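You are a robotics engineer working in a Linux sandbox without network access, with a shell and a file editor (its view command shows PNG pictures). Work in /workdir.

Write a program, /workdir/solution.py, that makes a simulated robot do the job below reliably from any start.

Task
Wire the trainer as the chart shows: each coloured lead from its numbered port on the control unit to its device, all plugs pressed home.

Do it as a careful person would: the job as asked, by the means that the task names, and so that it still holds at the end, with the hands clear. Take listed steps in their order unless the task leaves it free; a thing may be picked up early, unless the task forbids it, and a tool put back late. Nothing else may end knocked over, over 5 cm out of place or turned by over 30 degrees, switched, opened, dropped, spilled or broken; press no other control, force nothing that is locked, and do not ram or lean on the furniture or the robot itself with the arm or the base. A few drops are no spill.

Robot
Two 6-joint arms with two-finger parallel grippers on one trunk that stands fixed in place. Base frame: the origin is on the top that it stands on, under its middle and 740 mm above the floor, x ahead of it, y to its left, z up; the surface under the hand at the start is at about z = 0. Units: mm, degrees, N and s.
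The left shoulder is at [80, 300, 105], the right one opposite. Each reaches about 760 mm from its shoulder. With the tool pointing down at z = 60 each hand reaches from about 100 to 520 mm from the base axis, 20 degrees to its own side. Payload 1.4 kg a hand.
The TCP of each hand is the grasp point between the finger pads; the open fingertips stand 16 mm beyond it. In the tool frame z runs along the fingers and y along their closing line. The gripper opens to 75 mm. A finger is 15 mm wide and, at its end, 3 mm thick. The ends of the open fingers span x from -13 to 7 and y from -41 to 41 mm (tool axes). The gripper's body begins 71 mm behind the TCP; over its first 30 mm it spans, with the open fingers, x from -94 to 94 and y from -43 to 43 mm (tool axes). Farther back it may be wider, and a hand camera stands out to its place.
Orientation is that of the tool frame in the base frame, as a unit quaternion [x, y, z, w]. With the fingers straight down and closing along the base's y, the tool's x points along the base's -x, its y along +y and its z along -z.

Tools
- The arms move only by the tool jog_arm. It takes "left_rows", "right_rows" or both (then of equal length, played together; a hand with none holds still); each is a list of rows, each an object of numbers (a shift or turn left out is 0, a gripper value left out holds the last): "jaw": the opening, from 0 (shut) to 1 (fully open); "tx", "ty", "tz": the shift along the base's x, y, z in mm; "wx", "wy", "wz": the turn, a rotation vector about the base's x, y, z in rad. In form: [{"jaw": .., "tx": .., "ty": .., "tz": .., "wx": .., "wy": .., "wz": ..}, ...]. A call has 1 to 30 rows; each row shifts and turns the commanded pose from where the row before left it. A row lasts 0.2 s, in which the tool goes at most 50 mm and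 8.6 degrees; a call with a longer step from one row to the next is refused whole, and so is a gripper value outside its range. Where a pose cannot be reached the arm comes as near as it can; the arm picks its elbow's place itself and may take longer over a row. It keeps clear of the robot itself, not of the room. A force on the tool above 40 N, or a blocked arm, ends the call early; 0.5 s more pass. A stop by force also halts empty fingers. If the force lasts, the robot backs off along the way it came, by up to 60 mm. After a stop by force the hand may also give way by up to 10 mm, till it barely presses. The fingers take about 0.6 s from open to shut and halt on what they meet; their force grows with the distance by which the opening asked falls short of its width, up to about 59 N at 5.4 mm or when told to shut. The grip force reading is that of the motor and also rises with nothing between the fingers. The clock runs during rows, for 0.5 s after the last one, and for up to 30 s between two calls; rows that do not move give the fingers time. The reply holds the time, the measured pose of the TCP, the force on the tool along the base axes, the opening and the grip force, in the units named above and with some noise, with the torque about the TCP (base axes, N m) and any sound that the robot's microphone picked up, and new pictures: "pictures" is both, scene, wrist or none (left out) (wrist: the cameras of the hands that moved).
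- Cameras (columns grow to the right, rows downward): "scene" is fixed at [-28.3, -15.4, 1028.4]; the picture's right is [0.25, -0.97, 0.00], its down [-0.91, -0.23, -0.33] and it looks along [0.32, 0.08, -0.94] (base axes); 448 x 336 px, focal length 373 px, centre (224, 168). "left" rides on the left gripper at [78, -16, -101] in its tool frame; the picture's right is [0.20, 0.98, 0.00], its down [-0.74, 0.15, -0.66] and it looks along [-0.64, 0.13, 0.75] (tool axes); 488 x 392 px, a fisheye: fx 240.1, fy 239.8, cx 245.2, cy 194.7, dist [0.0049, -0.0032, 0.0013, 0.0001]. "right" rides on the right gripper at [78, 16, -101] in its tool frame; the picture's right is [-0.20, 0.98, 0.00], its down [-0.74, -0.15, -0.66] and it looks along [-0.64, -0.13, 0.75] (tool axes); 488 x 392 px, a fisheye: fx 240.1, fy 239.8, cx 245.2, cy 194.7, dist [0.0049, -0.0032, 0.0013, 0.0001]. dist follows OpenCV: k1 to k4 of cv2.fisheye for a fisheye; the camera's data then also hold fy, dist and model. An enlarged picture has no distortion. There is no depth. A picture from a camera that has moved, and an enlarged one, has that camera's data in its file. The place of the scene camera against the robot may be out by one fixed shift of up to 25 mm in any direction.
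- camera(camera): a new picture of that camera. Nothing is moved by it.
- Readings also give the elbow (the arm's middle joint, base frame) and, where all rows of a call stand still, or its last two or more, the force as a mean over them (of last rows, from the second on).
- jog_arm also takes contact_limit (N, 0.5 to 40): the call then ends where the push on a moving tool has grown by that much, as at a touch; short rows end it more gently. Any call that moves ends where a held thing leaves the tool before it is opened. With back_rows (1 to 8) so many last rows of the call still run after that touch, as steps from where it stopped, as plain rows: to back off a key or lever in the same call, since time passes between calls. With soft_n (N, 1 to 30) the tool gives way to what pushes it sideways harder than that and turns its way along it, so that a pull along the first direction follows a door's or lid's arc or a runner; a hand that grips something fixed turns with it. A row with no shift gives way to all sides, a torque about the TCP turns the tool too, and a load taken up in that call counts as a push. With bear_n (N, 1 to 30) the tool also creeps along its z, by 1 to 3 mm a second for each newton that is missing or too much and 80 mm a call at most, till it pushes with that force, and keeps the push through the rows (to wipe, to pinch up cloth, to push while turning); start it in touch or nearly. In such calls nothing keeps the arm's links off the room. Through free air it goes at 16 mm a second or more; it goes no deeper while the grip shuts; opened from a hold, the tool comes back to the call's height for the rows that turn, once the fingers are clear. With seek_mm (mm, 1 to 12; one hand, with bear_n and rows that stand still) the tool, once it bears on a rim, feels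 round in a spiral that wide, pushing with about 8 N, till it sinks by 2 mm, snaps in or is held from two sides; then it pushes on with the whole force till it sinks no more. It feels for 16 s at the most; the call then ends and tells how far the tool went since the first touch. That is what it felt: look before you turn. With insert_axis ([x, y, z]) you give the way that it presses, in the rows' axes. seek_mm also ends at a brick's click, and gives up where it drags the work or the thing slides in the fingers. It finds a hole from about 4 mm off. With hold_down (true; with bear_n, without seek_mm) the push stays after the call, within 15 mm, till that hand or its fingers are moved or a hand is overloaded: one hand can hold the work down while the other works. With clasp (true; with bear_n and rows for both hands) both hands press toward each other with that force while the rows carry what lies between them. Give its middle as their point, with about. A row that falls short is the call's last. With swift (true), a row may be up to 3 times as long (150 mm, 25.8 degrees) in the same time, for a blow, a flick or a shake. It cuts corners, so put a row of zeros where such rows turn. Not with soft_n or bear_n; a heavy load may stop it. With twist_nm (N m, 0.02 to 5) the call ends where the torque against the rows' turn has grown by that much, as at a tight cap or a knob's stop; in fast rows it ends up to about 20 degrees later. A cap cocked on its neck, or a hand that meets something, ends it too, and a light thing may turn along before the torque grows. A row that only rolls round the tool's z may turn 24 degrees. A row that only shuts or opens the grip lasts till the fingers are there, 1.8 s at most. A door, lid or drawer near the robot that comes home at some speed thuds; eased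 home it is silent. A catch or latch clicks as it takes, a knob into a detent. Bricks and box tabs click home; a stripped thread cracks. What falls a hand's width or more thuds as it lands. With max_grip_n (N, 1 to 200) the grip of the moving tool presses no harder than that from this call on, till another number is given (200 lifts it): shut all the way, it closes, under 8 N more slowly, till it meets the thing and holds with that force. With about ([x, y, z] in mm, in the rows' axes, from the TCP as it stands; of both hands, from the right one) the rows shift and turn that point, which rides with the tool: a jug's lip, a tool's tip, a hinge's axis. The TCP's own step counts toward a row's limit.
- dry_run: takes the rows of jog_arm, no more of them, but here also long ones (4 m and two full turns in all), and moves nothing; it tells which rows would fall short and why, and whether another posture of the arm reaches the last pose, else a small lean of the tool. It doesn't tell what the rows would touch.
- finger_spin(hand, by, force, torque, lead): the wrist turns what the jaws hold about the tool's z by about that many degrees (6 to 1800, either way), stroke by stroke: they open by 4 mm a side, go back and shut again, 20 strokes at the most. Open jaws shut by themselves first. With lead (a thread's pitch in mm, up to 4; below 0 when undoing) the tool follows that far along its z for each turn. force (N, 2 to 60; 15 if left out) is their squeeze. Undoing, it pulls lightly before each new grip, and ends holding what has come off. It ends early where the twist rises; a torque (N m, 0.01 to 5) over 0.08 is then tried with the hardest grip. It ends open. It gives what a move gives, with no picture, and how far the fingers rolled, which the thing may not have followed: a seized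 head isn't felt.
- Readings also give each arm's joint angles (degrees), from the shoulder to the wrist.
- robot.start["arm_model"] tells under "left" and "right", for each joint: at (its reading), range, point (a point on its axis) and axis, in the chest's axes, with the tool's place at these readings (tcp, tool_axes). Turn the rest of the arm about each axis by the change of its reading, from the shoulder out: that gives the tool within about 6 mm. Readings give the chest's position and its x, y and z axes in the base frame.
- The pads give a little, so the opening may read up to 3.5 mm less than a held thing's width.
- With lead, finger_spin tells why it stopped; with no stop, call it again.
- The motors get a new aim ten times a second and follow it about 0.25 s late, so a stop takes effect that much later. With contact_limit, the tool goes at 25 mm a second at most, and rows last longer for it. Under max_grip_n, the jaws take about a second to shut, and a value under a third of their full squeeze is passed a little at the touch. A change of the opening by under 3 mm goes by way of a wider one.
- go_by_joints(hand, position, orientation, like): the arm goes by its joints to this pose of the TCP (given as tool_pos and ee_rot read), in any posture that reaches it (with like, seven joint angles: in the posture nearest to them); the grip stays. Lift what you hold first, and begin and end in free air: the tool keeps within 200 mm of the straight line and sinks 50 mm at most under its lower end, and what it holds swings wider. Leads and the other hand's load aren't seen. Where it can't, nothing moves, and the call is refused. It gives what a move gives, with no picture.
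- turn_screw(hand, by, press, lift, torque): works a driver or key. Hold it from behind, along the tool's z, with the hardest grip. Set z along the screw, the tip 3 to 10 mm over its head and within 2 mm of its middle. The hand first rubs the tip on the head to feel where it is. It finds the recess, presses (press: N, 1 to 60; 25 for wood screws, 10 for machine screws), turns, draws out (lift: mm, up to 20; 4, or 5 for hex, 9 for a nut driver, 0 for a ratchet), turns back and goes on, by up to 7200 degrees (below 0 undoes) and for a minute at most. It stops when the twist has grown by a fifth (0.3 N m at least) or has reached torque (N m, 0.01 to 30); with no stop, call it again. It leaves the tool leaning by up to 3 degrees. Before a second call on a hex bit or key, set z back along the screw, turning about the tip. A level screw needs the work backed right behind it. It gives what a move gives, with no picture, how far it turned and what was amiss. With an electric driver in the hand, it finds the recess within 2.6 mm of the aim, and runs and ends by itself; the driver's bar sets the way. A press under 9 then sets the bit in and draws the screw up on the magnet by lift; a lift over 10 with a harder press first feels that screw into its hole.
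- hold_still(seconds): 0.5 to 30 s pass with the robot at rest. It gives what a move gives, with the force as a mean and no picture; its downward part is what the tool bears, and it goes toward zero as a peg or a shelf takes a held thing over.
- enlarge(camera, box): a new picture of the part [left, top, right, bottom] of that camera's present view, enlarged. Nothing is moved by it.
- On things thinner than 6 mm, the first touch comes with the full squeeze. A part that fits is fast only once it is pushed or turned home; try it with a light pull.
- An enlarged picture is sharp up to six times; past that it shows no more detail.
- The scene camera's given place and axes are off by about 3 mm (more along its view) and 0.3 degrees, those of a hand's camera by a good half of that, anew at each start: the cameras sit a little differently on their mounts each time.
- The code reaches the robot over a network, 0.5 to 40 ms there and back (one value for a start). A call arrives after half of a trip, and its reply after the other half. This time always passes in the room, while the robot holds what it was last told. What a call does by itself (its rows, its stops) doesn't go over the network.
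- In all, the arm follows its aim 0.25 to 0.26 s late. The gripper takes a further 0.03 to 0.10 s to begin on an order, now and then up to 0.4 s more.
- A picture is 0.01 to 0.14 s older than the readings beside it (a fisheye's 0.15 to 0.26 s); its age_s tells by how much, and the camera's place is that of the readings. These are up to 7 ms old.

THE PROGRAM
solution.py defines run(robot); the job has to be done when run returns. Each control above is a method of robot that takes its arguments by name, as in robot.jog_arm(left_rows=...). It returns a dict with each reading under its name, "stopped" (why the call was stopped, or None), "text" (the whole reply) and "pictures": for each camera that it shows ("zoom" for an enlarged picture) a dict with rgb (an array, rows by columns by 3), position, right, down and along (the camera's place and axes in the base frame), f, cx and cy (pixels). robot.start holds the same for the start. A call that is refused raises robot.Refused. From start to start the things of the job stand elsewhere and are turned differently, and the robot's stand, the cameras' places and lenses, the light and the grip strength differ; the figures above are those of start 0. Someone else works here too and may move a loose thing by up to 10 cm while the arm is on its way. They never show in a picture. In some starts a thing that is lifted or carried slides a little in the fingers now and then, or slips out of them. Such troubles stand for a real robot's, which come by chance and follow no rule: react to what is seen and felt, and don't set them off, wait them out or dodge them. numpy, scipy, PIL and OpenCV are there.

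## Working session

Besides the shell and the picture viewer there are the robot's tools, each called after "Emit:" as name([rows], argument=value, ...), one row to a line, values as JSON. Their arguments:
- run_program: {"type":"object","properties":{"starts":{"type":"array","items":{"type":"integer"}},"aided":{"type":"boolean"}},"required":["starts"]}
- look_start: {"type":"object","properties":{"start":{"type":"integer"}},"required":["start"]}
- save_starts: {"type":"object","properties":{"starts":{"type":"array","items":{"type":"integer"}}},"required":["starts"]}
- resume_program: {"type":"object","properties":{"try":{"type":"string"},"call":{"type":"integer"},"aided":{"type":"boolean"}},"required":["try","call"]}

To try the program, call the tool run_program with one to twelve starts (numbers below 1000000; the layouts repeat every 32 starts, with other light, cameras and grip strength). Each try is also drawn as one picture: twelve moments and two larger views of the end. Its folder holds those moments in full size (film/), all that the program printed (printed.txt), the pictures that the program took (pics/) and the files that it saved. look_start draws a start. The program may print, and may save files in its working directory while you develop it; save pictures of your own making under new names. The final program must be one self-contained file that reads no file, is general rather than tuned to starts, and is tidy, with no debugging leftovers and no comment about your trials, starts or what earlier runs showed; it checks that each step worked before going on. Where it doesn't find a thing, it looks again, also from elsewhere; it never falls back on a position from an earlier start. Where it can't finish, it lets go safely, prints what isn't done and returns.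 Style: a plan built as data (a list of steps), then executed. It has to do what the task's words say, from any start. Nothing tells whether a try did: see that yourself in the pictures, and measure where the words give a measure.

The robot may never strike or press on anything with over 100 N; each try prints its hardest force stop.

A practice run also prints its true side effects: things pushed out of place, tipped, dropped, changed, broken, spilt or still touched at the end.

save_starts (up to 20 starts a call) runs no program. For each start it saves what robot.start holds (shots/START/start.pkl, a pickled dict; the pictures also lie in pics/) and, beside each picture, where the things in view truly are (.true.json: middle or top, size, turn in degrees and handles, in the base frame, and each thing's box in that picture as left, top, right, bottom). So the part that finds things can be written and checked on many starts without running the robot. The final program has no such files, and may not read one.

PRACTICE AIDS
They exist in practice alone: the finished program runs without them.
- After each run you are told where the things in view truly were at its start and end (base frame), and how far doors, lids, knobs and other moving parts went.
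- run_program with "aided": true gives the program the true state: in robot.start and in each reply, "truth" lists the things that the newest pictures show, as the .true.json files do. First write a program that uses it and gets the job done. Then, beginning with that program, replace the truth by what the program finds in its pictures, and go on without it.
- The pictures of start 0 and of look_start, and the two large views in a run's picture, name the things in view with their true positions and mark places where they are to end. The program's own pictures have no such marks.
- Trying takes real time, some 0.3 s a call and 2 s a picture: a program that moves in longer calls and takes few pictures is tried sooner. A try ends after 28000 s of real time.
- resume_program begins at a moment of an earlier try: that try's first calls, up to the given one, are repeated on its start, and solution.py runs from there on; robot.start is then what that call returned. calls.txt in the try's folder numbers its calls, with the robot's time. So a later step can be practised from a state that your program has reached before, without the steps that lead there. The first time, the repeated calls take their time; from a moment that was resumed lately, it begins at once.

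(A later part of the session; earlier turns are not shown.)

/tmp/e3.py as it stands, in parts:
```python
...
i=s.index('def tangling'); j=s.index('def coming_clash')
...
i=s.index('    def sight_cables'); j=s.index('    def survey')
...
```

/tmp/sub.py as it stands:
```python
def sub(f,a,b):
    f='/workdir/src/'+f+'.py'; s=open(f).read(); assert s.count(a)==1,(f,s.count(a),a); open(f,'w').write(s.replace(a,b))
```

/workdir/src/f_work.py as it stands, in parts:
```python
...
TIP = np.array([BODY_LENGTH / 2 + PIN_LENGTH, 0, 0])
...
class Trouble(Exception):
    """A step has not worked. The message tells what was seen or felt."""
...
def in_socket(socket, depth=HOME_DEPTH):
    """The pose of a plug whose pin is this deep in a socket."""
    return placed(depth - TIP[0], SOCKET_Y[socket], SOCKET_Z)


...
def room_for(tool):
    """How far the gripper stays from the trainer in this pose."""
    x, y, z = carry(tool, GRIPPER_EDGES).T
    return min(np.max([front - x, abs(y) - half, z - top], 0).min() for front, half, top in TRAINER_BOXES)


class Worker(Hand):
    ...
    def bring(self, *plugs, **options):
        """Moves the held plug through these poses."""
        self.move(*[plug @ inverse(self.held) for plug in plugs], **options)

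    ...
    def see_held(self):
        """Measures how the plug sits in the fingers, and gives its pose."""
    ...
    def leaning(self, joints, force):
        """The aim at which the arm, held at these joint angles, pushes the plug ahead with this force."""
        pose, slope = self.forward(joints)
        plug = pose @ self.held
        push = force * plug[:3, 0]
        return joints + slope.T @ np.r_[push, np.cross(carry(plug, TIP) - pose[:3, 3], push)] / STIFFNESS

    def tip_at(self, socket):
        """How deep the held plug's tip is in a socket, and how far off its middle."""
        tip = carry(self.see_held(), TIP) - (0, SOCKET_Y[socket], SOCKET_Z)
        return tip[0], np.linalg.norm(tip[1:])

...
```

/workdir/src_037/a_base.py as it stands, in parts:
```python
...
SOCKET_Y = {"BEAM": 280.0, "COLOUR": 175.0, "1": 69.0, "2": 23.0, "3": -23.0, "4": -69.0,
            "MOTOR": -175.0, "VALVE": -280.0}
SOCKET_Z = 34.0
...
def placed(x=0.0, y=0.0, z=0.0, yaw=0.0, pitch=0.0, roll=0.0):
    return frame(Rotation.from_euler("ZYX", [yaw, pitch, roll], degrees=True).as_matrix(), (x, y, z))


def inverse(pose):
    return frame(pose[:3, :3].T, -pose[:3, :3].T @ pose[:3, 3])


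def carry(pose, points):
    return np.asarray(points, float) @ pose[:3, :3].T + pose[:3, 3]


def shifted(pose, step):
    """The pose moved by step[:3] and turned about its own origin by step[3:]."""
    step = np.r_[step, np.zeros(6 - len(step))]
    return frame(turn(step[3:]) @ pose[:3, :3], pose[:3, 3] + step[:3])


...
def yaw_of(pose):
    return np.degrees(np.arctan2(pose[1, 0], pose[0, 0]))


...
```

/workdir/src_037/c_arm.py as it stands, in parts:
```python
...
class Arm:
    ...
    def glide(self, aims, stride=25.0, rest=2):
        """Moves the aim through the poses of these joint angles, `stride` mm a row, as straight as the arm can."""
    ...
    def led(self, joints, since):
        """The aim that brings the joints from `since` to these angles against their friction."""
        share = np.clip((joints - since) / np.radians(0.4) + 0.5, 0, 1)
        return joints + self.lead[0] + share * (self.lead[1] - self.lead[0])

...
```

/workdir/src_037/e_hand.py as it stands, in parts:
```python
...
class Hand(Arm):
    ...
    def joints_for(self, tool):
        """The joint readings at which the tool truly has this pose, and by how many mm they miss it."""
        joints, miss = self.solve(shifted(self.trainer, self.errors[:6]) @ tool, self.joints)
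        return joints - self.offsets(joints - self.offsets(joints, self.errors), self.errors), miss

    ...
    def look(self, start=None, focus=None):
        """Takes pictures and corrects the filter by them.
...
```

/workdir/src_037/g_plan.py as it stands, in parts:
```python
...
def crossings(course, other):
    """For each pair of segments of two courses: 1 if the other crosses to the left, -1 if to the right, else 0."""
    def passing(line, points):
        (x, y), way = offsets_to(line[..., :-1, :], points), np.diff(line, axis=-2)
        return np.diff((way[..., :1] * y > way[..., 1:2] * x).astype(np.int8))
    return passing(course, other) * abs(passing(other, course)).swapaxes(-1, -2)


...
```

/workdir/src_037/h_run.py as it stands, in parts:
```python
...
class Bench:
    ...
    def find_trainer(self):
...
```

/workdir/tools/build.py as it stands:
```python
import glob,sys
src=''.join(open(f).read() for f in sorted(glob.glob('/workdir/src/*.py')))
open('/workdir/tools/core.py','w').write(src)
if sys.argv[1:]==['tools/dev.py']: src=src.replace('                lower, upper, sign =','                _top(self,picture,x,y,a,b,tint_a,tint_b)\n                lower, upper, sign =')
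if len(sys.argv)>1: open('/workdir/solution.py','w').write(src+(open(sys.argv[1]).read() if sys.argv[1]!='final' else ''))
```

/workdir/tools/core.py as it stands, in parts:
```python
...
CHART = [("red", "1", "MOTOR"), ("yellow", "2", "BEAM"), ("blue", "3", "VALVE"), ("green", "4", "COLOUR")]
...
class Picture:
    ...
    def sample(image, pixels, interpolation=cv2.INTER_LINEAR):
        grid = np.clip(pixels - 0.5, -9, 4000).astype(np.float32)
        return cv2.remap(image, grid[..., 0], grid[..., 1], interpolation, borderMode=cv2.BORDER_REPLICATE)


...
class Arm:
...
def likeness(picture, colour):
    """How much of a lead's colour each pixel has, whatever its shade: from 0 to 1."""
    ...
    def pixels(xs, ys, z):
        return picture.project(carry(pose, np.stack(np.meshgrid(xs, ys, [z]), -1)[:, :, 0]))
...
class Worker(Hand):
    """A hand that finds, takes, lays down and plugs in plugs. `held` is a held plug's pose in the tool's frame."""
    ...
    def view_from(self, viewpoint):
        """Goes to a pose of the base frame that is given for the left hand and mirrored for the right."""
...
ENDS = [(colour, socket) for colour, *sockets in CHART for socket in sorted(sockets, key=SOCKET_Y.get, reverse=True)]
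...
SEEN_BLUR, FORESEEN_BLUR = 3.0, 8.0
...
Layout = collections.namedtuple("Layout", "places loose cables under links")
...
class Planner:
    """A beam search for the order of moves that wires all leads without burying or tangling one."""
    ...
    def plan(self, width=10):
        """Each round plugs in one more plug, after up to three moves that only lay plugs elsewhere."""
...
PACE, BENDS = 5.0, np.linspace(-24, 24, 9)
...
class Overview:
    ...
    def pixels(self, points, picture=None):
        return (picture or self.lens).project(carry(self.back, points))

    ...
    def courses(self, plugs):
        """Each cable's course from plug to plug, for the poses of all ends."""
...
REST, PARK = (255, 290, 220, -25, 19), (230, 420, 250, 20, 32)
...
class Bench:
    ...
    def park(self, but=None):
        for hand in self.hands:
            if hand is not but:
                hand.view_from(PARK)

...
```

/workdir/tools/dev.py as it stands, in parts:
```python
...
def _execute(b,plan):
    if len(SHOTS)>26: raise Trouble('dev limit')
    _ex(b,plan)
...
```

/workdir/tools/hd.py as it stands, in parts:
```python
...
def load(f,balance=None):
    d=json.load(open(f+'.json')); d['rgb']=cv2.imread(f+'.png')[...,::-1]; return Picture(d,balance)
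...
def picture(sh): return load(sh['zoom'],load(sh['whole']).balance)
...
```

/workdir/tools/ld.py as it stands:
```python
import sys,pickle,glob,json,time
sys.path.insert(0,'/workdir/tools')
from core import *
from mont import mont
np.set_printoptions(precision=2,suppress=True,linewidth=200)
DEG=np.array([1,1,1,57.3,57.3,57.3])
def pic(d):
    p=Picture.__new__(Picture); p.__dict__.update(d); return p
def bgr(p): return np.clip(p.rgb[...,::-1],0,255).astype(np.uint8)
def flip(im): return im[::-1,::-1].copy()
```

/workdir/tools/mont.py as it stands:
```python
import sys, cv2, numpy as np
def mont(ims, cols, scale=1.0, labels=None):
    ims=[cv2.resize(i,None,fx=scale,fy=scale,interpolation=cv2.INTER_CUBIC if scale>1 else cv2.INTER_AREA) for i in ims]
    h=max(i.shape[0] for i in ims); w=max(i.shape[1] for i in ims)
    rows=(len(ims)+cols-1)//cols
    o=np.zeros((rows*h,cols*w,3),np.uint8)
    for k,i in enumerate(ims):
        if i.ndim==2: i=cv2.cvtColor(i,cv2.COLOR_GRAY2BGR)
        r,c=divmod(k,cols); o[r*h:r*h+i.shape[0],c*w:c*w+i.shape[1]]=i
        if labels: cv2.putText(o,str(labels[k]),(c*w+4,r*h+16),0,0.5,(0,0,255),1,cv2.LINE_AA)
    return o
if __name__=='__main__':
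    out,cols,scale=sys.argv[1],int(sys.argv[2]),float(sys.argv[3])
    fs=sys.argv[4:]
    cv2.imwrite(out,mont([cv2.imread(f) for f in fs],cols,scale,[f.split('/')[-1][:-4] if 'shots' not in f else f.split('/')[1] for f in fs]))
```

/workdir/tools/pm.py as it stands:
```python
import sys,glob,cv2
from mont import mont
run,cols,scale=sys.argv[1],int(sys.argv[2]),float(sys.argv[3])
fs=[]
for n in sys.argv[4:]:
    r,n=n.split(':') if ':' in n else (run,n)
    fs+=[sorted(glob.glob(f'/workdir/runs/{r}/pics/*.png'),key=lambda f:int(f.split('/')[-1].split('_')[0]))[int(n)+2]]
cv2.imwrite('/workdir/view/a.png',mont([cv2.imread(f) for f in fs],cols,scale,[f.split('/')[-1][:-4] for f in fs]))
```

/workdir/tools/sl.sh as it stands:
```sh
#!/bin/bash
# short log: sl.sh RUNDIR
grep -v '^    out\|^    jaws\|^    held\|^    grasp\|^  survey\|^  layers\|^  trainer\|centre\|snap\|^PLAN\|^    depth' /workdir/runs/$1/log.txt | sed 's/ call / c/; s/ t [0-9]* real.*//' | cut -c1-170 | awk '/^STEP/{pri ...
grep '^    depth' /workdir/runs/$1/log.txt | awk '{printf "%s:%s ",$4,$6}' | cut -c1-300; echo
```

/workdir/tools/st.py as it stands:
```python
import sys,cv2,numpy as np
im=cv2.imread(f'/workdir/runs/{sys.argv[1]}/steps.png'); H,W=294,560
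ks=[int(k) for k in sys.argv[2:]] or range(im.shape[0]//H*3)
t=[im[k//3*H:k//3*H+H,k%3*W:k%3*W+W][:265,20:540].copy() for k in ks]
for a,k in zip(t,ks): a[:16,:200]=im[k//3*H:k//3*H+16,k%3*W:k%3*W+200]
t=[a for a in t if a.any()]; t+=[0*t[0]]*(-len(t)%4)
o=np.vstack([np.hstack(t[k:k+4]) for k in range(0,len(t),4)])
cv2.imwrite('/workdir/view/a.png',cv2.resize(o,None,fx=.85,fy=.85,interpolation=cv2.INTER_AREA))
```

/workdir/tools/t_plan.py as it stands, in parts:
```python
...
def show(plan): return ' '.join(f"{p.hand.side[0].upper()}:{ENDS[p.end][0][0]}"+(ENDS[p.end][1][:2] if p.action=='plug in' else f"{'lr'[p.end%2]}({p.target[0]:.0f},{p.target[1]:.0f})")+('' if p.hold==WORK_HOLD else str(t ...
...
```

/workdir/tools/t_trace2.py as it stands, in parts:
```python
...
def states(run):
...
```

```bash
cd /workdir && python3 - <<'E'
import sys; sys.path.insert(0,'/tmp')
from sub import sub
sub('f_work','''        """How deep the held plug's tip is in a socket, and how far off its middle."""
        tip = carry(self.see_held(), TIP) - (0, SOCKET_Y[socket], SOCKET_Z)
        return tip[0], np.linalg.norm(tip[1:])
''','''        """Where the held plug's tip is from a socket's mouth, and how far it is off the socket's axis."""
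        tip = carry(self.see_held(), TIP) - (0, SOCKET_Y[socket], SOCKET_Z)
        return tip, np.linalg.norm(tip[1:])
''')
sub('f_work','''        self.see_held()
        for _ in range(10):
            if room_for(in_socket(socket) @ inverse(self.held)) < 0.5:
                raise Trouble("the plug sits too far back in the fingers")
            self.bring(in_socket(socket, -14), stride=10.0)
            self.bring(in_socket(socket, -2), stride=6.0)
            if self.tip_at(socket)[1] > 1.9:
                continue
            joints = self.joints_for(in_socket(socket, 3) @ inverse(self.held))[0]
            self.glide([self.led(joints, self.joints)], 3.0, 1)
            self.glide([self.leaning(self.aim, 4)], 6.0, 2)
            depth, off = self.tip_at(socket)
            if depth > 1.0 and off < 1.3:
                return
''','''        self.see_held()
        allowance = np.zeros(3)
        for attempt in range(10):
            if room_for(in_socket(socket) @ inverse(self.held)) < 0.5:
                raise Trouble("the plug sits too far back in the fingers")
            self.bring(shifted(in_socket(socket, -14), allowance), stride=10.0)
            self.bring(shifted(in_socket(socket, -2), allowance), stride=6.0)
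            tip, off = self.tip_at(socket)
            if off > 1.9:
                allowance = np.clip(allowance + (0.5 if attempt else 0.25) * ((-2, 0, 0) - tip), -6, 6)
                continue
            joints = self.joints_for(shifted(in_socket(socket, 3), allowance) @ inverse(self.held))[0]
            self.glide([self.led(joints, self.joints)], 3.0, 1)
            self.glide([self.leaning(self.aim, 4)], 6.0, 2)
            tip, off = self.tip_at(socket)
            if tip[0] > 1.0 and off < 1.3:
                return
''')
sub('f_work','''            depth, off = self.tip_at(socket)
            if depth < 1 or''','''            (depth, _, _), off = self.tip_at(socket)
            if depth < 1 or''')
E
bash tools/sl.sh 037_start0; grep -n "^PLAN\|^STEP" runs/037_start0/log.txt | cut -c1-190 | sed 's/ call.*//' | head -40; sed -n 1,200p tools/t_plan.py
```

```text
1 L:gl(-70,60,0) c41 p31 | 2 R:g4 c88 p55 | 3 R:rr(-140,-210,0) c142 p85 | 4 R:rMO c188 p107 | 5 L:br(-140,-120,0) c247 p140 | 6 L:b3 c294 p164 | 7 R:br(-140,-210,0) c351 p195 | 8 L:gCO c393 p216 | 9 R:yl(-70,-120,0) c458 p253 | 10 R:bVA c502 p276 | 11 L:yl(-105,90,0) c561 p308 | 12 L:yl(-70,60,0) c606 p331 | 13 R:r1 c649 p354
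    IN THE WAY 654
  TROUBLE 654 another lead lies in the way of the red plug
 | 14 R:r1 c671 p371
    IN THE WAY 675
  TROUBLE 675 another lead lies in the way of the red plug
 | 15 R:rl(-70,30,0)(-42, 35, pc692
  TROUBLE 713 the lead is caught and holds the hand back
 | 16 L:yl(-70,120,0)(-42, 35, pc730 | 17 R:y2 c776 p427
  TROUBLE 799 the lead is caught and holds the hand back
 | 18 L:rl(-70,60,0)(-42, 0, pc816
    IN THE WAY 820
  TROUBLE 820 another lead lies in the way of the red plug
 | 19 L:yBE c836 p461 | 20 L:r1 c919 p507 | 21 L:y2 c971 p535
   SHORT 972  as far as the arm can: row 10 (row 10: the arm would meet the robot's body; short by 13.0 mm and 4.0 degrees) [211.5, 210.9, 111.8] [226.0, -422.4, 241.7]
  TROUBLE 972 the left arm was stopped: out of reach
 | 22 L:y2 c986 p544 | 23 R:bVA! c1075 p597
   STOP 1091 stopped in row 8 (right hand): the arm was blocked; the commanded pose is now the measured one
   STOP 1095 stopped in row 9 (right hand): the arm was blocked; the commanded pose is now the measured one
 | 24 L:gCO! c1140 p640 | 25 R:g4! c1190 p673
END calls 1237 t 1319.8 pics 702 real 1888
BEAM:10.1 COLOUR:8.5 1:10.2 2:9.9 3:9.4 4:7.8 MOTOR:10.2 VALVE:6.3 COLOUR:8.9 4:8.1 VALVE:6.4 BEAM:10.1 COLOUR:8.4 1:10.5 2:10.2 3:9.5 4:7.9 MOTOR:10.0 VALVE:10.1 COLOUR:8.7 4:8.1 BEAM:10.3 COLOUR:10.3 1:10.4 2:10.1 3:9.5 4:7.9 MOTOR:10.2 VALVE:9.9 4:8.3 BEAM:10.0 COLOUR:10.1 1:10.5 2:10.2 3:9.6 4:1

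15:PLAN L:gl(-70,60,0) R:g4 R:rr(-140,-210,0) L:br(-140,150,0) L:gCO R:yl(-70,90,0) L:y2 L:yBE R:rMO R:r1 L:br(-105,-90,0) L:b3 R:bVA
16:STEP 1 L:gl(-70,60,0)
28:STEP 2 R:g4
42:STEP 3 R:rr(-140,-210,0)
52:PLAN R:rMO L:br(-140,-120,0) L:b3 L:gCO R:br(-140,-210,0) R:yl(-70,-120,0) R:bVA L:yl(-105,90,0) L:y2 L:yBE R:r1
53:STEP 4 R:rMO
68:STEP 5 L:br(-140,-120,0)
79:PLAN L:b3 R:br(-140,-210,0) L:gCO R:yl(-70,-120,0) R:bVA L:yl(-105,90,0) L:y2 L:yBE R:r1
80:STEP 6 L:b3
94:STEP 7 R:br(-140,-210,0)
104:STEP 8 L:gCO
121:PLAN R:yl(-70,-120,0) R:bVA L:yl(-105,90,0) L:y2 L:yBE R:r1
122:STEP 9 R:yl(-70,-120,0)
132:PLAN R:bVA L:yl(-105,90,0) L:y2 L:yBE R:r1
133:STEP 10 R:bVA
148:PLAN L:yl(-105,90,0) L:y2 L:yBE R:r1
149:STEP 11 L:yl(-105,90,0)
159:PLAN L:yl(-70,60,0) R:r1 L:yl(-105,90,0) L:y2 L:yBE
160:STEP 12 L:yl(-70,60,0)
170:PLAN R:r1 L:yl(-140,150,0)(-42, 35, 0) L:y2 L:yBE
171:STEP 13 R:r1
179:PLAN R:r1 L:yl(-140,150,0)(-42, 35, 0) L:y2 L:yBE
180:STEP 14 R:r1
188:PLAN R:rl(-70,30,0)(-42, 35, 0) L:yBE L:r1 L:y2
189:STEP 15 R:rl(-70,30,0)(-42, 35, 0)
199:PLAN L:yl(-70,120,0)(-42, 35, 0) L:y2 L:yBE L:rl(-70,90,0)(-42, 0, 0) L:r1
200:STEP 16 L:yl(-70,120,0)(-42, 35, 0)
209:PLAN R:y2 L:yBE L:rl(-70,90,0)(-42, 0, 0) L:r1
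210:STEP 17 R:y2
221:PLAN L:rl(-70,60,0)(-42, 0, 0) L:r1 L:yl(-140,150,0) L:y2 L:yBE
222:STEP 18 L:rl(-70,60,0)(-42, 0, 0)
229:PLAN L:yBE L:y2 L:rl(-70,90,0)(-42, 0, 0) L:r1
230:STEP 19 L:yBE
250:PLAN L:r1 L:y2
251:STEP 20 L:r1
264:PLAN L:y2
265:STEP 21 L:y2
270:PLAN L:y2
271:STEP 22 L:y2
296:PLAN R:bVA! R:g4!
from ld import *
TR=pickle.load(open('/workdir/view/trainer.pkl','rb'))
def setup(s):
    import os
    if os.path.exists(f'/workdir/runs/035_start{s}'):
        from t_trace import RS,load
        D=load(s); O=Overview(RS(D),D['trainers'][0],D['plugs'])
        class R: start=pickle.load(open(f'/workdir/shots/{s}/start.pkl','rb'))
        hands=[Worker(R,k,{}) for k in ('left','right')]
        for h,t in zip(hands,D['trainers']): h.trainer=placed(t[0,3],t[1,3],0,yaw_of(t))
        return hands,O.layout([D['plugs'][e] for e in range(8)],np.ones(8,bool))
    class R: start=pickle.load(open(f'/workdir/shots/{s}/start.pkl','rb'))
    hands=[Worker(R,k,{}) for k in ('left','right')]; x0,y0,_=TR[s]; x0=444 if x0<470 else 494
    for h in hands: h.trainer=placed(x0,y0)
    t=json.load(open(f'/workdir/shots/{s}/pics/000_scene.true.json'))['things']
    for k in ('left','right'): t+=json.load(open(f'/workdir/shots/{s}/pics/000_{k}.true.json'))['things']
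    P=[]
    for c,_,_ in CHART:
        v=sorted({(min(a['centre'][0]-x0,-35),a['centre'][1]-y0,(a['yaw']+180)%180-90) for a in t if a['name']==c+' plug'},key=lambda p:-p[1])
        if len(v)!=2: return None,None
        P+=v
    P=np.array(P); C=cable_course(P[0::2],P[1::2]); C[...,2]=SEEN_BLUR
    U=np.zeros((4,4),bool); K=np.zeros((4,4),int)
    for a,b in itertools.combinations(range(4),2):
        sg=crossings(C[a,:,:2],C[b,:,:2]); U[b,a]=sg.any(); K[b,a]=sg.sum()
    return hands,Layout(P,np.ones(8,bool),list(C),U,K)

def show(plan): return ' '.join(f"{p.hand.side[0].upper()}:{ENDS[p.end][0][0]}"+(ENDS[p.end][1][:2] if p.action=='plug in' else f"{'lr'[p.end%2]}({p.target[0]:.0f},{p.target[1]:.0f})")+('' if p.hold==WORK_HOLD else str(tuple(p.hold)))+'*'*int(abs(p.outcome.links*p.outcome.links.T).sum()//2) for p in plan)
def one(s):
    hands,L=setup(s)
    if L is None: return f'{s} missing'
    o=''
    for w in (10,):
        t=time.time(); P=Planner(hands,L,collections.Counter(),collections.Counter()); plan=P.plan(w)
        o+=f"{s} y{hands[0].trainer[1,3]:.0f} w{w} n{len(plan)} c{P.cost:.1f} t{time.time()-t:.0f} {show(plan)}\n"
    return o[:-1]
if __name__=='__main__':
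    import multiprocessing as mp
    for r in mp.Pool(2).imap(one,map(int,sys.argv[1:])): print(r,flush=True)
```

```bash
cd /workdir && python3 tools/st.py 037_start0 0 1 2 3 4 5 6 7 8 9 10 11 12 13 14 15 16 17 18 19
```

```text
(no output)
```

View /workdir/view/a.png

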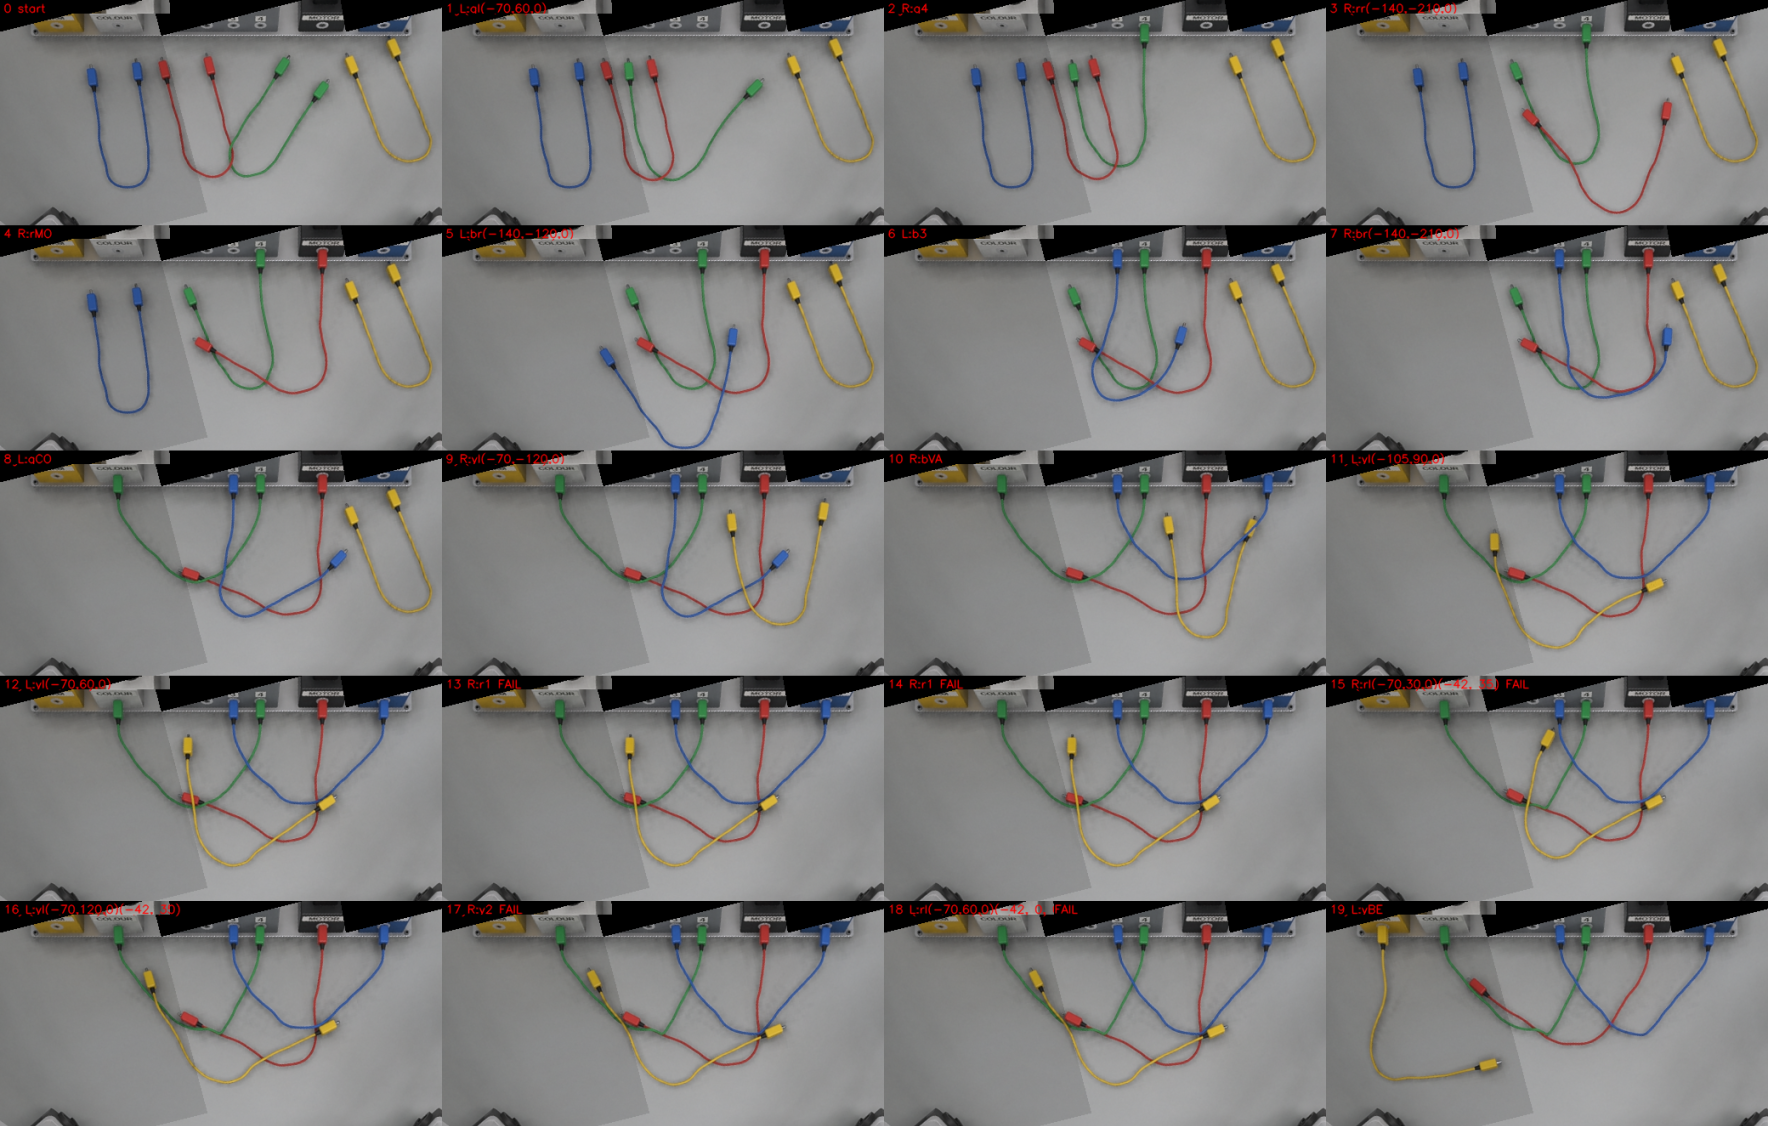

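```bash
cd /workdir && sed -n '189,220p' runs/037_start0/log.txt | grep -v "^PLAN\|survey\|layers\|^    out 7[23]\|^    out 81" | cut -c1-150; cd tools; python3 pm.py 037_start0 4 0.8 391 393 428 430 431 432 433 394
```

```text
STEP 15 R:rl(-70,30,0)(-42, 35, 0) call 692 pic 387 t 749 real 1126
    out 697 r red (-159.7,53.6,7.3|73) -> (-159.4,54.5,7.5|72) 0.86
    grasp 697 pic 391 (-174.1,8.9,16.9|-108)
    jaws 702 0 3.0 (-172.5,10.8,16.4|-108)
    jaws 711 28.0 27.8 (-171.7,15.6,26.2|-107)
  TROUBLE 713 the lead is caught and holds the hand back
STEP 16 L:yl(-70,120,0)(-42, 35, 0) call 730 pic 404 t 798 real 1211
    out 740 l yellow (-54.3,-1.3,8.4|-26) -> (-53.7,-1.8,8.0|-27) 0.92
    grasp 740 pic 412 (-95.9,19.6,20.2|153)
    jaws 744 0 2.2 (-96.5,19.5,18.3|153)
    jaws 758 28.0 28.1 (-122.5,127.2,17.3|179)
    out 769 l yellow (-80.0,122.0,7.5|20) -> (-83.6,125.7,9.5|17 p6 r4) 0.84
STEP 17 R:y2 call 776 pic 427 t 846 real 1280
    out 780 r yellow (-167.4,-184.7,9.5|-54 p5 r13) -> (-166.1,-187.0,8.2|-63) 0.91
    grasp 780 pic 430 (-172.0,-175.6,21.8|117)
    jaws 785 0 14.1 (-170.6,-175.5,21.0|119)
    held 790 tip [-154.2 -197.    36. ] ypr [-61.2   1.2  -1.7] in hand [-6.4  0.5 19. ] -1.0 sh 0.48 w 14.1 F68/0.99
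    jaws 797 28.0 27.8 (-173.7,-171.4,21.6|118)
  TROUBLE 799 the lead is caught and holds the hand back
    out 808 r yellow (-172.0,-194.0,7.5|-70) -> (-172.3,-194.5,7.3|-67) 0.92
    out 809 l yellow (-79.0,118.0,7.5|20) -> (-81.1,120.9,7.6|28) 0.89
```

View /workdir/view/a.png

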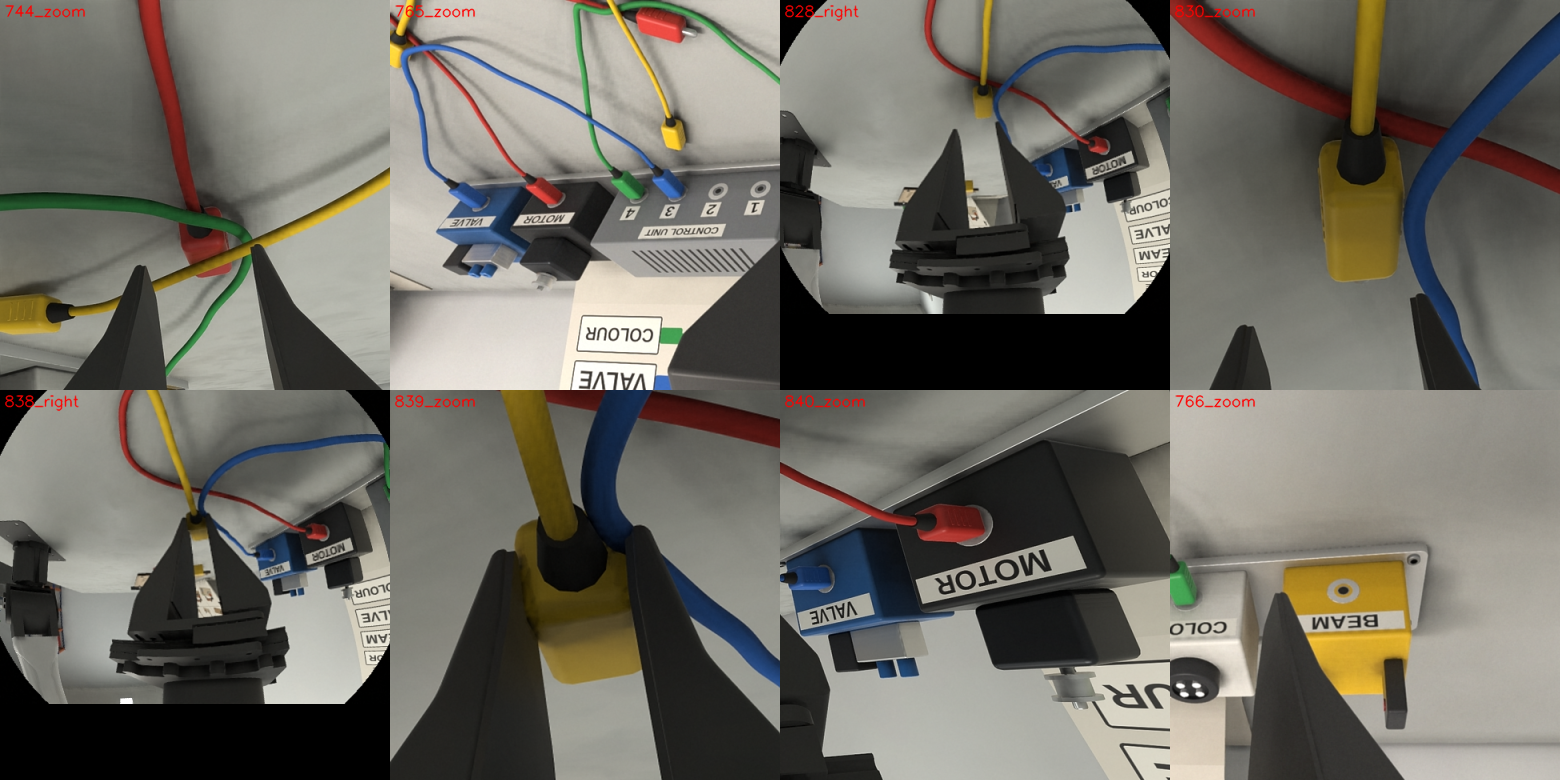

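```bash
cd /workdir && bash tools/sl.sh 037_start19; grep -B3 "fingers shut on" runs/037_start19/log.txt | grep -v "28.0" | cut -c1-150; grep -B5 "fingers shut on" runs/037_start19/log.txt | grep "grasp\|out"; python3 tools/st.py 037_start19; cp view/a.png view/b.png; python3 - <<'E'
import cv2,numpy as np
ims=[cv2.imread(f'/workdir/runs/037_start{s}/crossings.png') for s in (1,19)]
print([i.shape for i in ims]); cv2.imwrite('/workdir/view/c.png',np.vstack(ims))
E
```

```text
1 L:br(-175,150,0) c41 p31 | 2 R:rMO c83 p54 | 3 R:rl(-140,-120,0) c143 p86 | 4 L:bl(-140,270,0) c191 p111 | 5 L:br(-175,210,0) c230 p130
  TROUBLE 243 the fingers shut on 19.6 mm, which is not the lead alone
 | 6 L:br(-175,210,0) c257 p144
  TROUBLE 270 the fingers shut on 19.6 mm, which is not the lead alone
 | 7 L:br(-175,210,0)(-42, 35, pc284 | 8 R:g4 c324 p176 | 9 L:bl(-140,300,0) c378 p206 | 10 L:gCO c418 p227 | 11 R:r1 c471 p255 | 12 R:yl(-70,0,0) c524 p283 | 13 R:yr(-105,-90,0) c570 p305 | 14 L:yl(-70,120,0) c613 p327 | 15 R:y2 c659 p350 | 16 L:yBE c716 p381 | 17 L:bl(-70,300,0) c770 p409 | 18 L:br(-140,60,0) c810 p430 | 19 R:br(-140,-150,0) c853 p452 | 20 R:b3 c897 p473 | 21 R:bVA c951 p502
END calls 1023 t 1171.6 pics 544 real 1605
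BEAM:10.0 COLOUR:10.1 1:10.2 2:9.9 3:10.3 4:10.0 MOTOR:10.4 VALVE:10.5 

    grasp 235 pic 134 (-153.5,97.5,24.0|119)
    jaws 239 0 19.6 (-153.7,97.1,24.2|119)
  TROUBLE 243 the fingers shut on 19.6 mm, which is not the lead alone
--
    grasp 262 pic 148 (-154.8,97.2,24.1|119)
    jaws 266 0 19.6 (-155.2,98.6,22.8|118)
  TROUBLE 270 the fingers shut on 19.6 mm, which is not the lead alone
    out 235 l blue (-146.8,84.2,7.8|-61 p0 r41) -> (-147.2,86.3,10.4|-61 p0 r42) 0.97
    grasp 235 pic 134 (-153.5,97.5,24.0|119)
    out 262 l blue (-147.7,87.8,9.0|-62 p-0 r41) -> (-148.6,85.9,10.5|-61 p0 r40) 0.96
    grasp 262 pic 148 (-154.8,97.2,24.1|119)
[(160, 1600, 3), (80, 1600, 3)]
```

View /workdir/view/b.png

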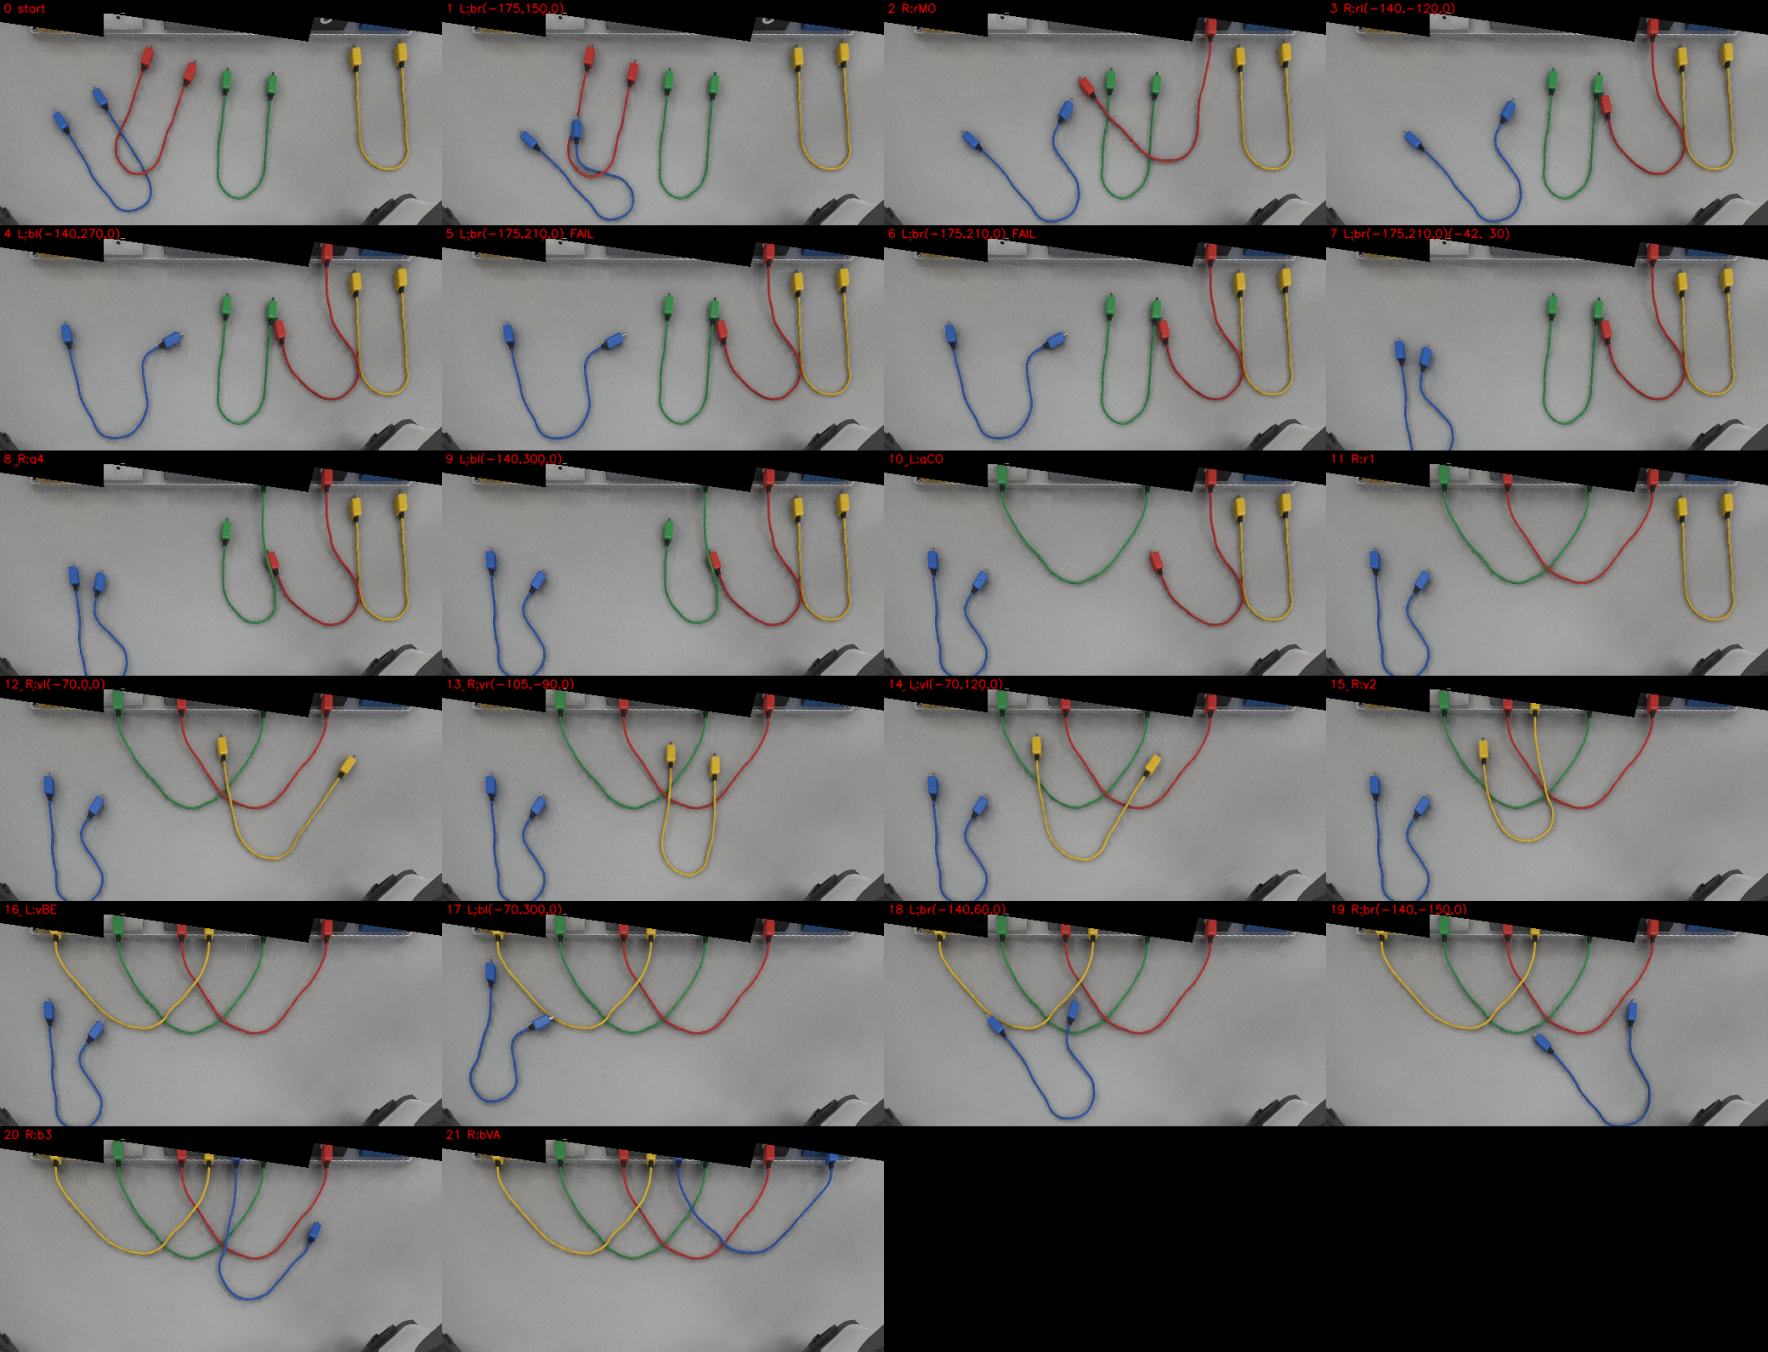

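View /workdir/view/c.png

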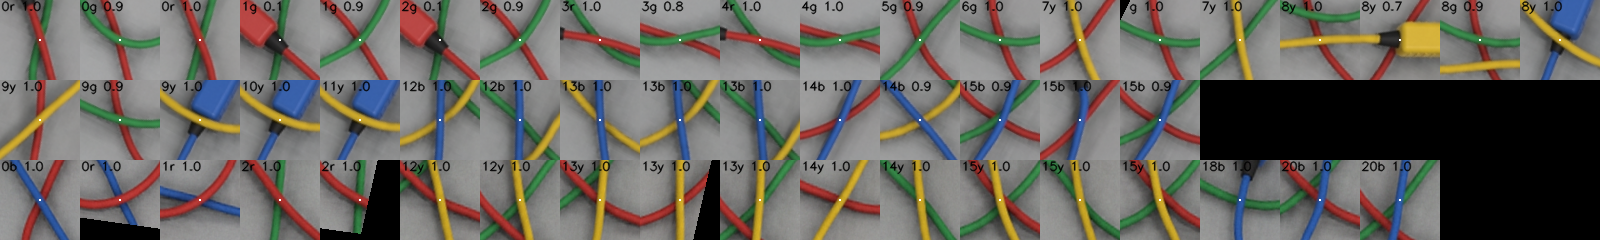

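```bash
cd /workdir && python3 - <<'E'
import sys; sys.path.insert(0,'/tmp')
from sub import sub
sub('f_work','15.5, 19.3','15.5, 20.6')
sub('f_work','''BODY_ZONES = [((-17, 6), (-6, 6), (9.5,), 0.04), ((-12, 3), (-18, 18), (0,), 0.2)]''',
'''BODY_ZONES = [((-17, 6), (-6, 6), (9.5,), 0.04), ((-12, 3), (8, 16), (0,), 0.25), ((-12, 3), (-16, -8), (0,), 0.25)]''')
sub('g_view','''                tint_a, tint_b = (picture.sample(likeness(picture, CHART[k][0]), self.pixels(spot, picture)).mean()
                                  for k in (a, b))
''','''                tint_a, tint_b = (max(picture.sample(likeness(picture, CHART[k][0]), self.pixels(spot, picture)).mean(),
                                      BOOT_TINT * (not 1 < at < len(courses[k]) - 3)) for k, at in ((a, i), (b, j)))
''')
sub('g_view','''PACE, BENDS = 5.0, np.linspace(-24, 24, 9)
''','''PACE, BENDS = 5.0, np.linspace(-24, 24, 9)
BOOT_TINT = 0.4  # A black boot has no colour: it lies on top unless the other lead shows more than this.
''')
sub('g_plan','''                costs += draft.paid + prices
''','''                begun = sum(leads[other].loose.sum() == 1 for other in others)
                ahead += HALF_DONE * begun * (lead.loose.sum(1) == 1) + HALF_DONE * begun * (begun - 1) / 2
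                costs += draft.paid + prices + HALF_DONE * begun
''')
sub('g_plan','''SEEN_BLUR, FORESEEN_BLUR = 3.0, 8.0
''','''SEEN_BLUR, FORESEEN_BLUR = 3.0, 8.0
HALF_DONE = 0.5  # A move costs 1, and this much more for each other lead that waits with one plug in.
''')
sub('h_run','''        hand, (colour, socket) = step.hand, ENDS[step.end]
''','''        hand, (colour, socket) = step.hand, ENDS[step.end]
        hand.view_from(REST)
''')
sub('h_run','''        self.presses[socket] += 1
''','''        self.presses[socket] += 1
        hand.view_from(REST)
''')
sub('h_run','''                self.park(but=hand)
''','''                self.park(but=hand)
                hand.view_from(REST)
''')
E
python3 tools/build.py; cat > tools/t_re.py <<'E'
from ld import *
import core
from t_plan import show
def one(a):
    run,k=a.split(':'); s=int(run.split('start')[1])%32
    st=pickle.load(open(f'/workdir/runs/{run}/states.pkl','rb'))[int(k)]
    class R: start=pickle.load(open(f'/workdir/shots/{s}/start.pkl','rb'))
    hands=[Worker(R,k,{}) for k in ('left','right')]
    for h,(t,e) in zip(hands,st['trainers']): h.trainer,h.errors=t,e
    t=time.time(); P=Planner(hands,Layout(*st['layout']),st['setbacks'],st['detours']); plan=P.plan()
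    return f"{a} n{len(plan)} c{P.cost:.1f} t{time.time()-t:.0f} {show(plan)}"
if __name__=='__main__':
    import multiprocessing as mp
    for r in mp.Pool(2).imap(one,sys.argv[1:]): print(r,flush=True)
E
cd tools; OMP_NUM_THREADS=1 python3 t_re.py 037_start0:{0,3,4,8} 037_start1:{0,3} 037_start5:{0,4,12,13} 037_start19:{0,2,3}
```

```text
037_start0:0 n14 c27.1 t22 L:gl(-70,60) R:rr(-140,-210) R:g4 L:br(-140,150) L:gCO R:yl(-70,90) L:yr(-175,0) L:yBE L:y2 R:rMO R:r1 L:br(-105,-90) L:b3 R:bVA
037_start0:3 n14 c22.5 t16 L:gl(-105,90) R:rMO R:r1 L:br(-70,0) L:gCO L:bl(-140,60) R:br(-105,-180) R:b3 R:yl(-70,-120) R:bVA R:yl(-70,30) L:yl(-105,90) R:y2 L:yBE
037_start0:4 n13 c21.1 t15 L:gl(-105,90) R:r1 L:br(-70,0) L:gCO L:bl(-140,60) R:br(-105,-180) R:b3 R:yl(-70,-120) R:bVA R:yl(-70,30) L:yl(-105,90) R:y2 L:yBE
037_start0:8 n6 c15.6 t10 R:r1 R:yl(-70,-120) R:bVA L:yl(-105,90) L:y2 L:yBE
037_start1:0 n14 c29.6 t19 R:rr(-140,-210) R:gl(-105,90) R:r1 R:rMO R:yl(-140,-60) L:gCO R:g4 L:br(-105,90) R:yl(-105,-30) R:bVA R:b3 R:yl(-105,90) R:y2 L:yBE
037_start1:3 n12 c17.9 t17 R:rr(-70,-120) R:g4 R:r1 R:rMO R:yl(-105,90) R:y2 L:yBE L:br(-70,120) L:bl(-105,210) R:br(-105,-90) R:b3 R:bVA
037_start5:0 n13 c26.7 t27 R:gr(-70,-300) R:gl(-175,-120) R:yl(-175,-240) R:gCO R:g4 R:rMO R:r1 R:br(-105,-90) R:b3 R:bVA R:yl(-105,90) R:y2 L:yBE
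037_start5:4 n13 c19.9 t23 R:rMO R:r1 R:yl(-70,30) R:yr(-105,-300) R:yl(-175,-240) R:g4 L:gCO R:br(-105,-90) R:b3 R:bVA R:yl(-105,90) R:y2 L:yBE
037_start5:12 n5 c8.0 t8 R:gl(-105,0) R:br(-175,-120) R:gCO R:b3 R:bVA
037_start5:13 n4 c8.2 t10 R:br(-175,-150) R:b3 R:bVA R:gCO
037_start19:0 n15 c25.2 t19 L:br(-175,120) R:rMO R:rl(-140,-120) R:g4 L:gCO R:r1 L:br(-140,60) R:yl(-70,0) R:yr(-105,-90) L:yBE L:y2 L:bl(-105,180) R:br(-105,-90) R:b3 R:bVA
037_start19:2 n12 c23.5 t17 R:r1 R:br(-140,-60) R:br(-175,-90) L:gCO R:g4 R:b3 R:br(-140,-180) R:yl(-140,-240) R:bVA R:yl(-105,90) R:y2 L:yBE
037_start19:3 n11 c23.4 t18 R:r1 R:br(-175,-120) R:g4 L:gCO R:b3 R:br(-140,-180) R:yl(-140,-240) R:bVA R:yl(-105,90) R:y2 L:yBE
```

```bash
cd /workdir && python3 - <<'E'
import sys; sys.path.insert(0,'/tmp')
from sub import sub
sub('e_hand','''        self.trainer = None
        self.errors = np.zeros(18)
        self.doubt = np.diag(np.r_[[20.0] * 3, np.radians([0.7, 0.7, 3] + [2] * 6 + [1.5] * 6)] ** 2)
        self.seen_at = self.joints
''','''        self.trainer = self.errors = self.doubt = None
        self.seen_at, self.pictures = self.joints, []
''')
sub('e_hand','''        self.trainer = placed(trainer[0, 3], trainer[1, 3], 0, yaw_of(trainer))
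''','''        self.trainer, self.errors = placed(trainer[0, 3], trainer[1, 3], 0, yaw_of(trainer)), np.zeros(18)
        self.doubt = np.diag(np.r_[[20.0] * 3, np.radians([0.7, 0.7, 3] + [2] * 6 + [1.5] * 6)] ** 2)
''')
sub('e_hand','''    def find_trainer(self):
''','''    def find_trainer(self):
        """Searches the whole view for the trainer, and starts the filter anew if it is there."""
''')
sub('h_run','''if hand.look()]''','''if hand.look() or viewpoint == REST and hand.find_trainer()]''')
E
sed -i 's/len(SHOTS)>26/len(SHOTS)>32/' tools/dev.py; python3 tools/build.py tools/dev.py; python3 -c "import solution"; rm -f log.txt
```

```text
(no output)
```

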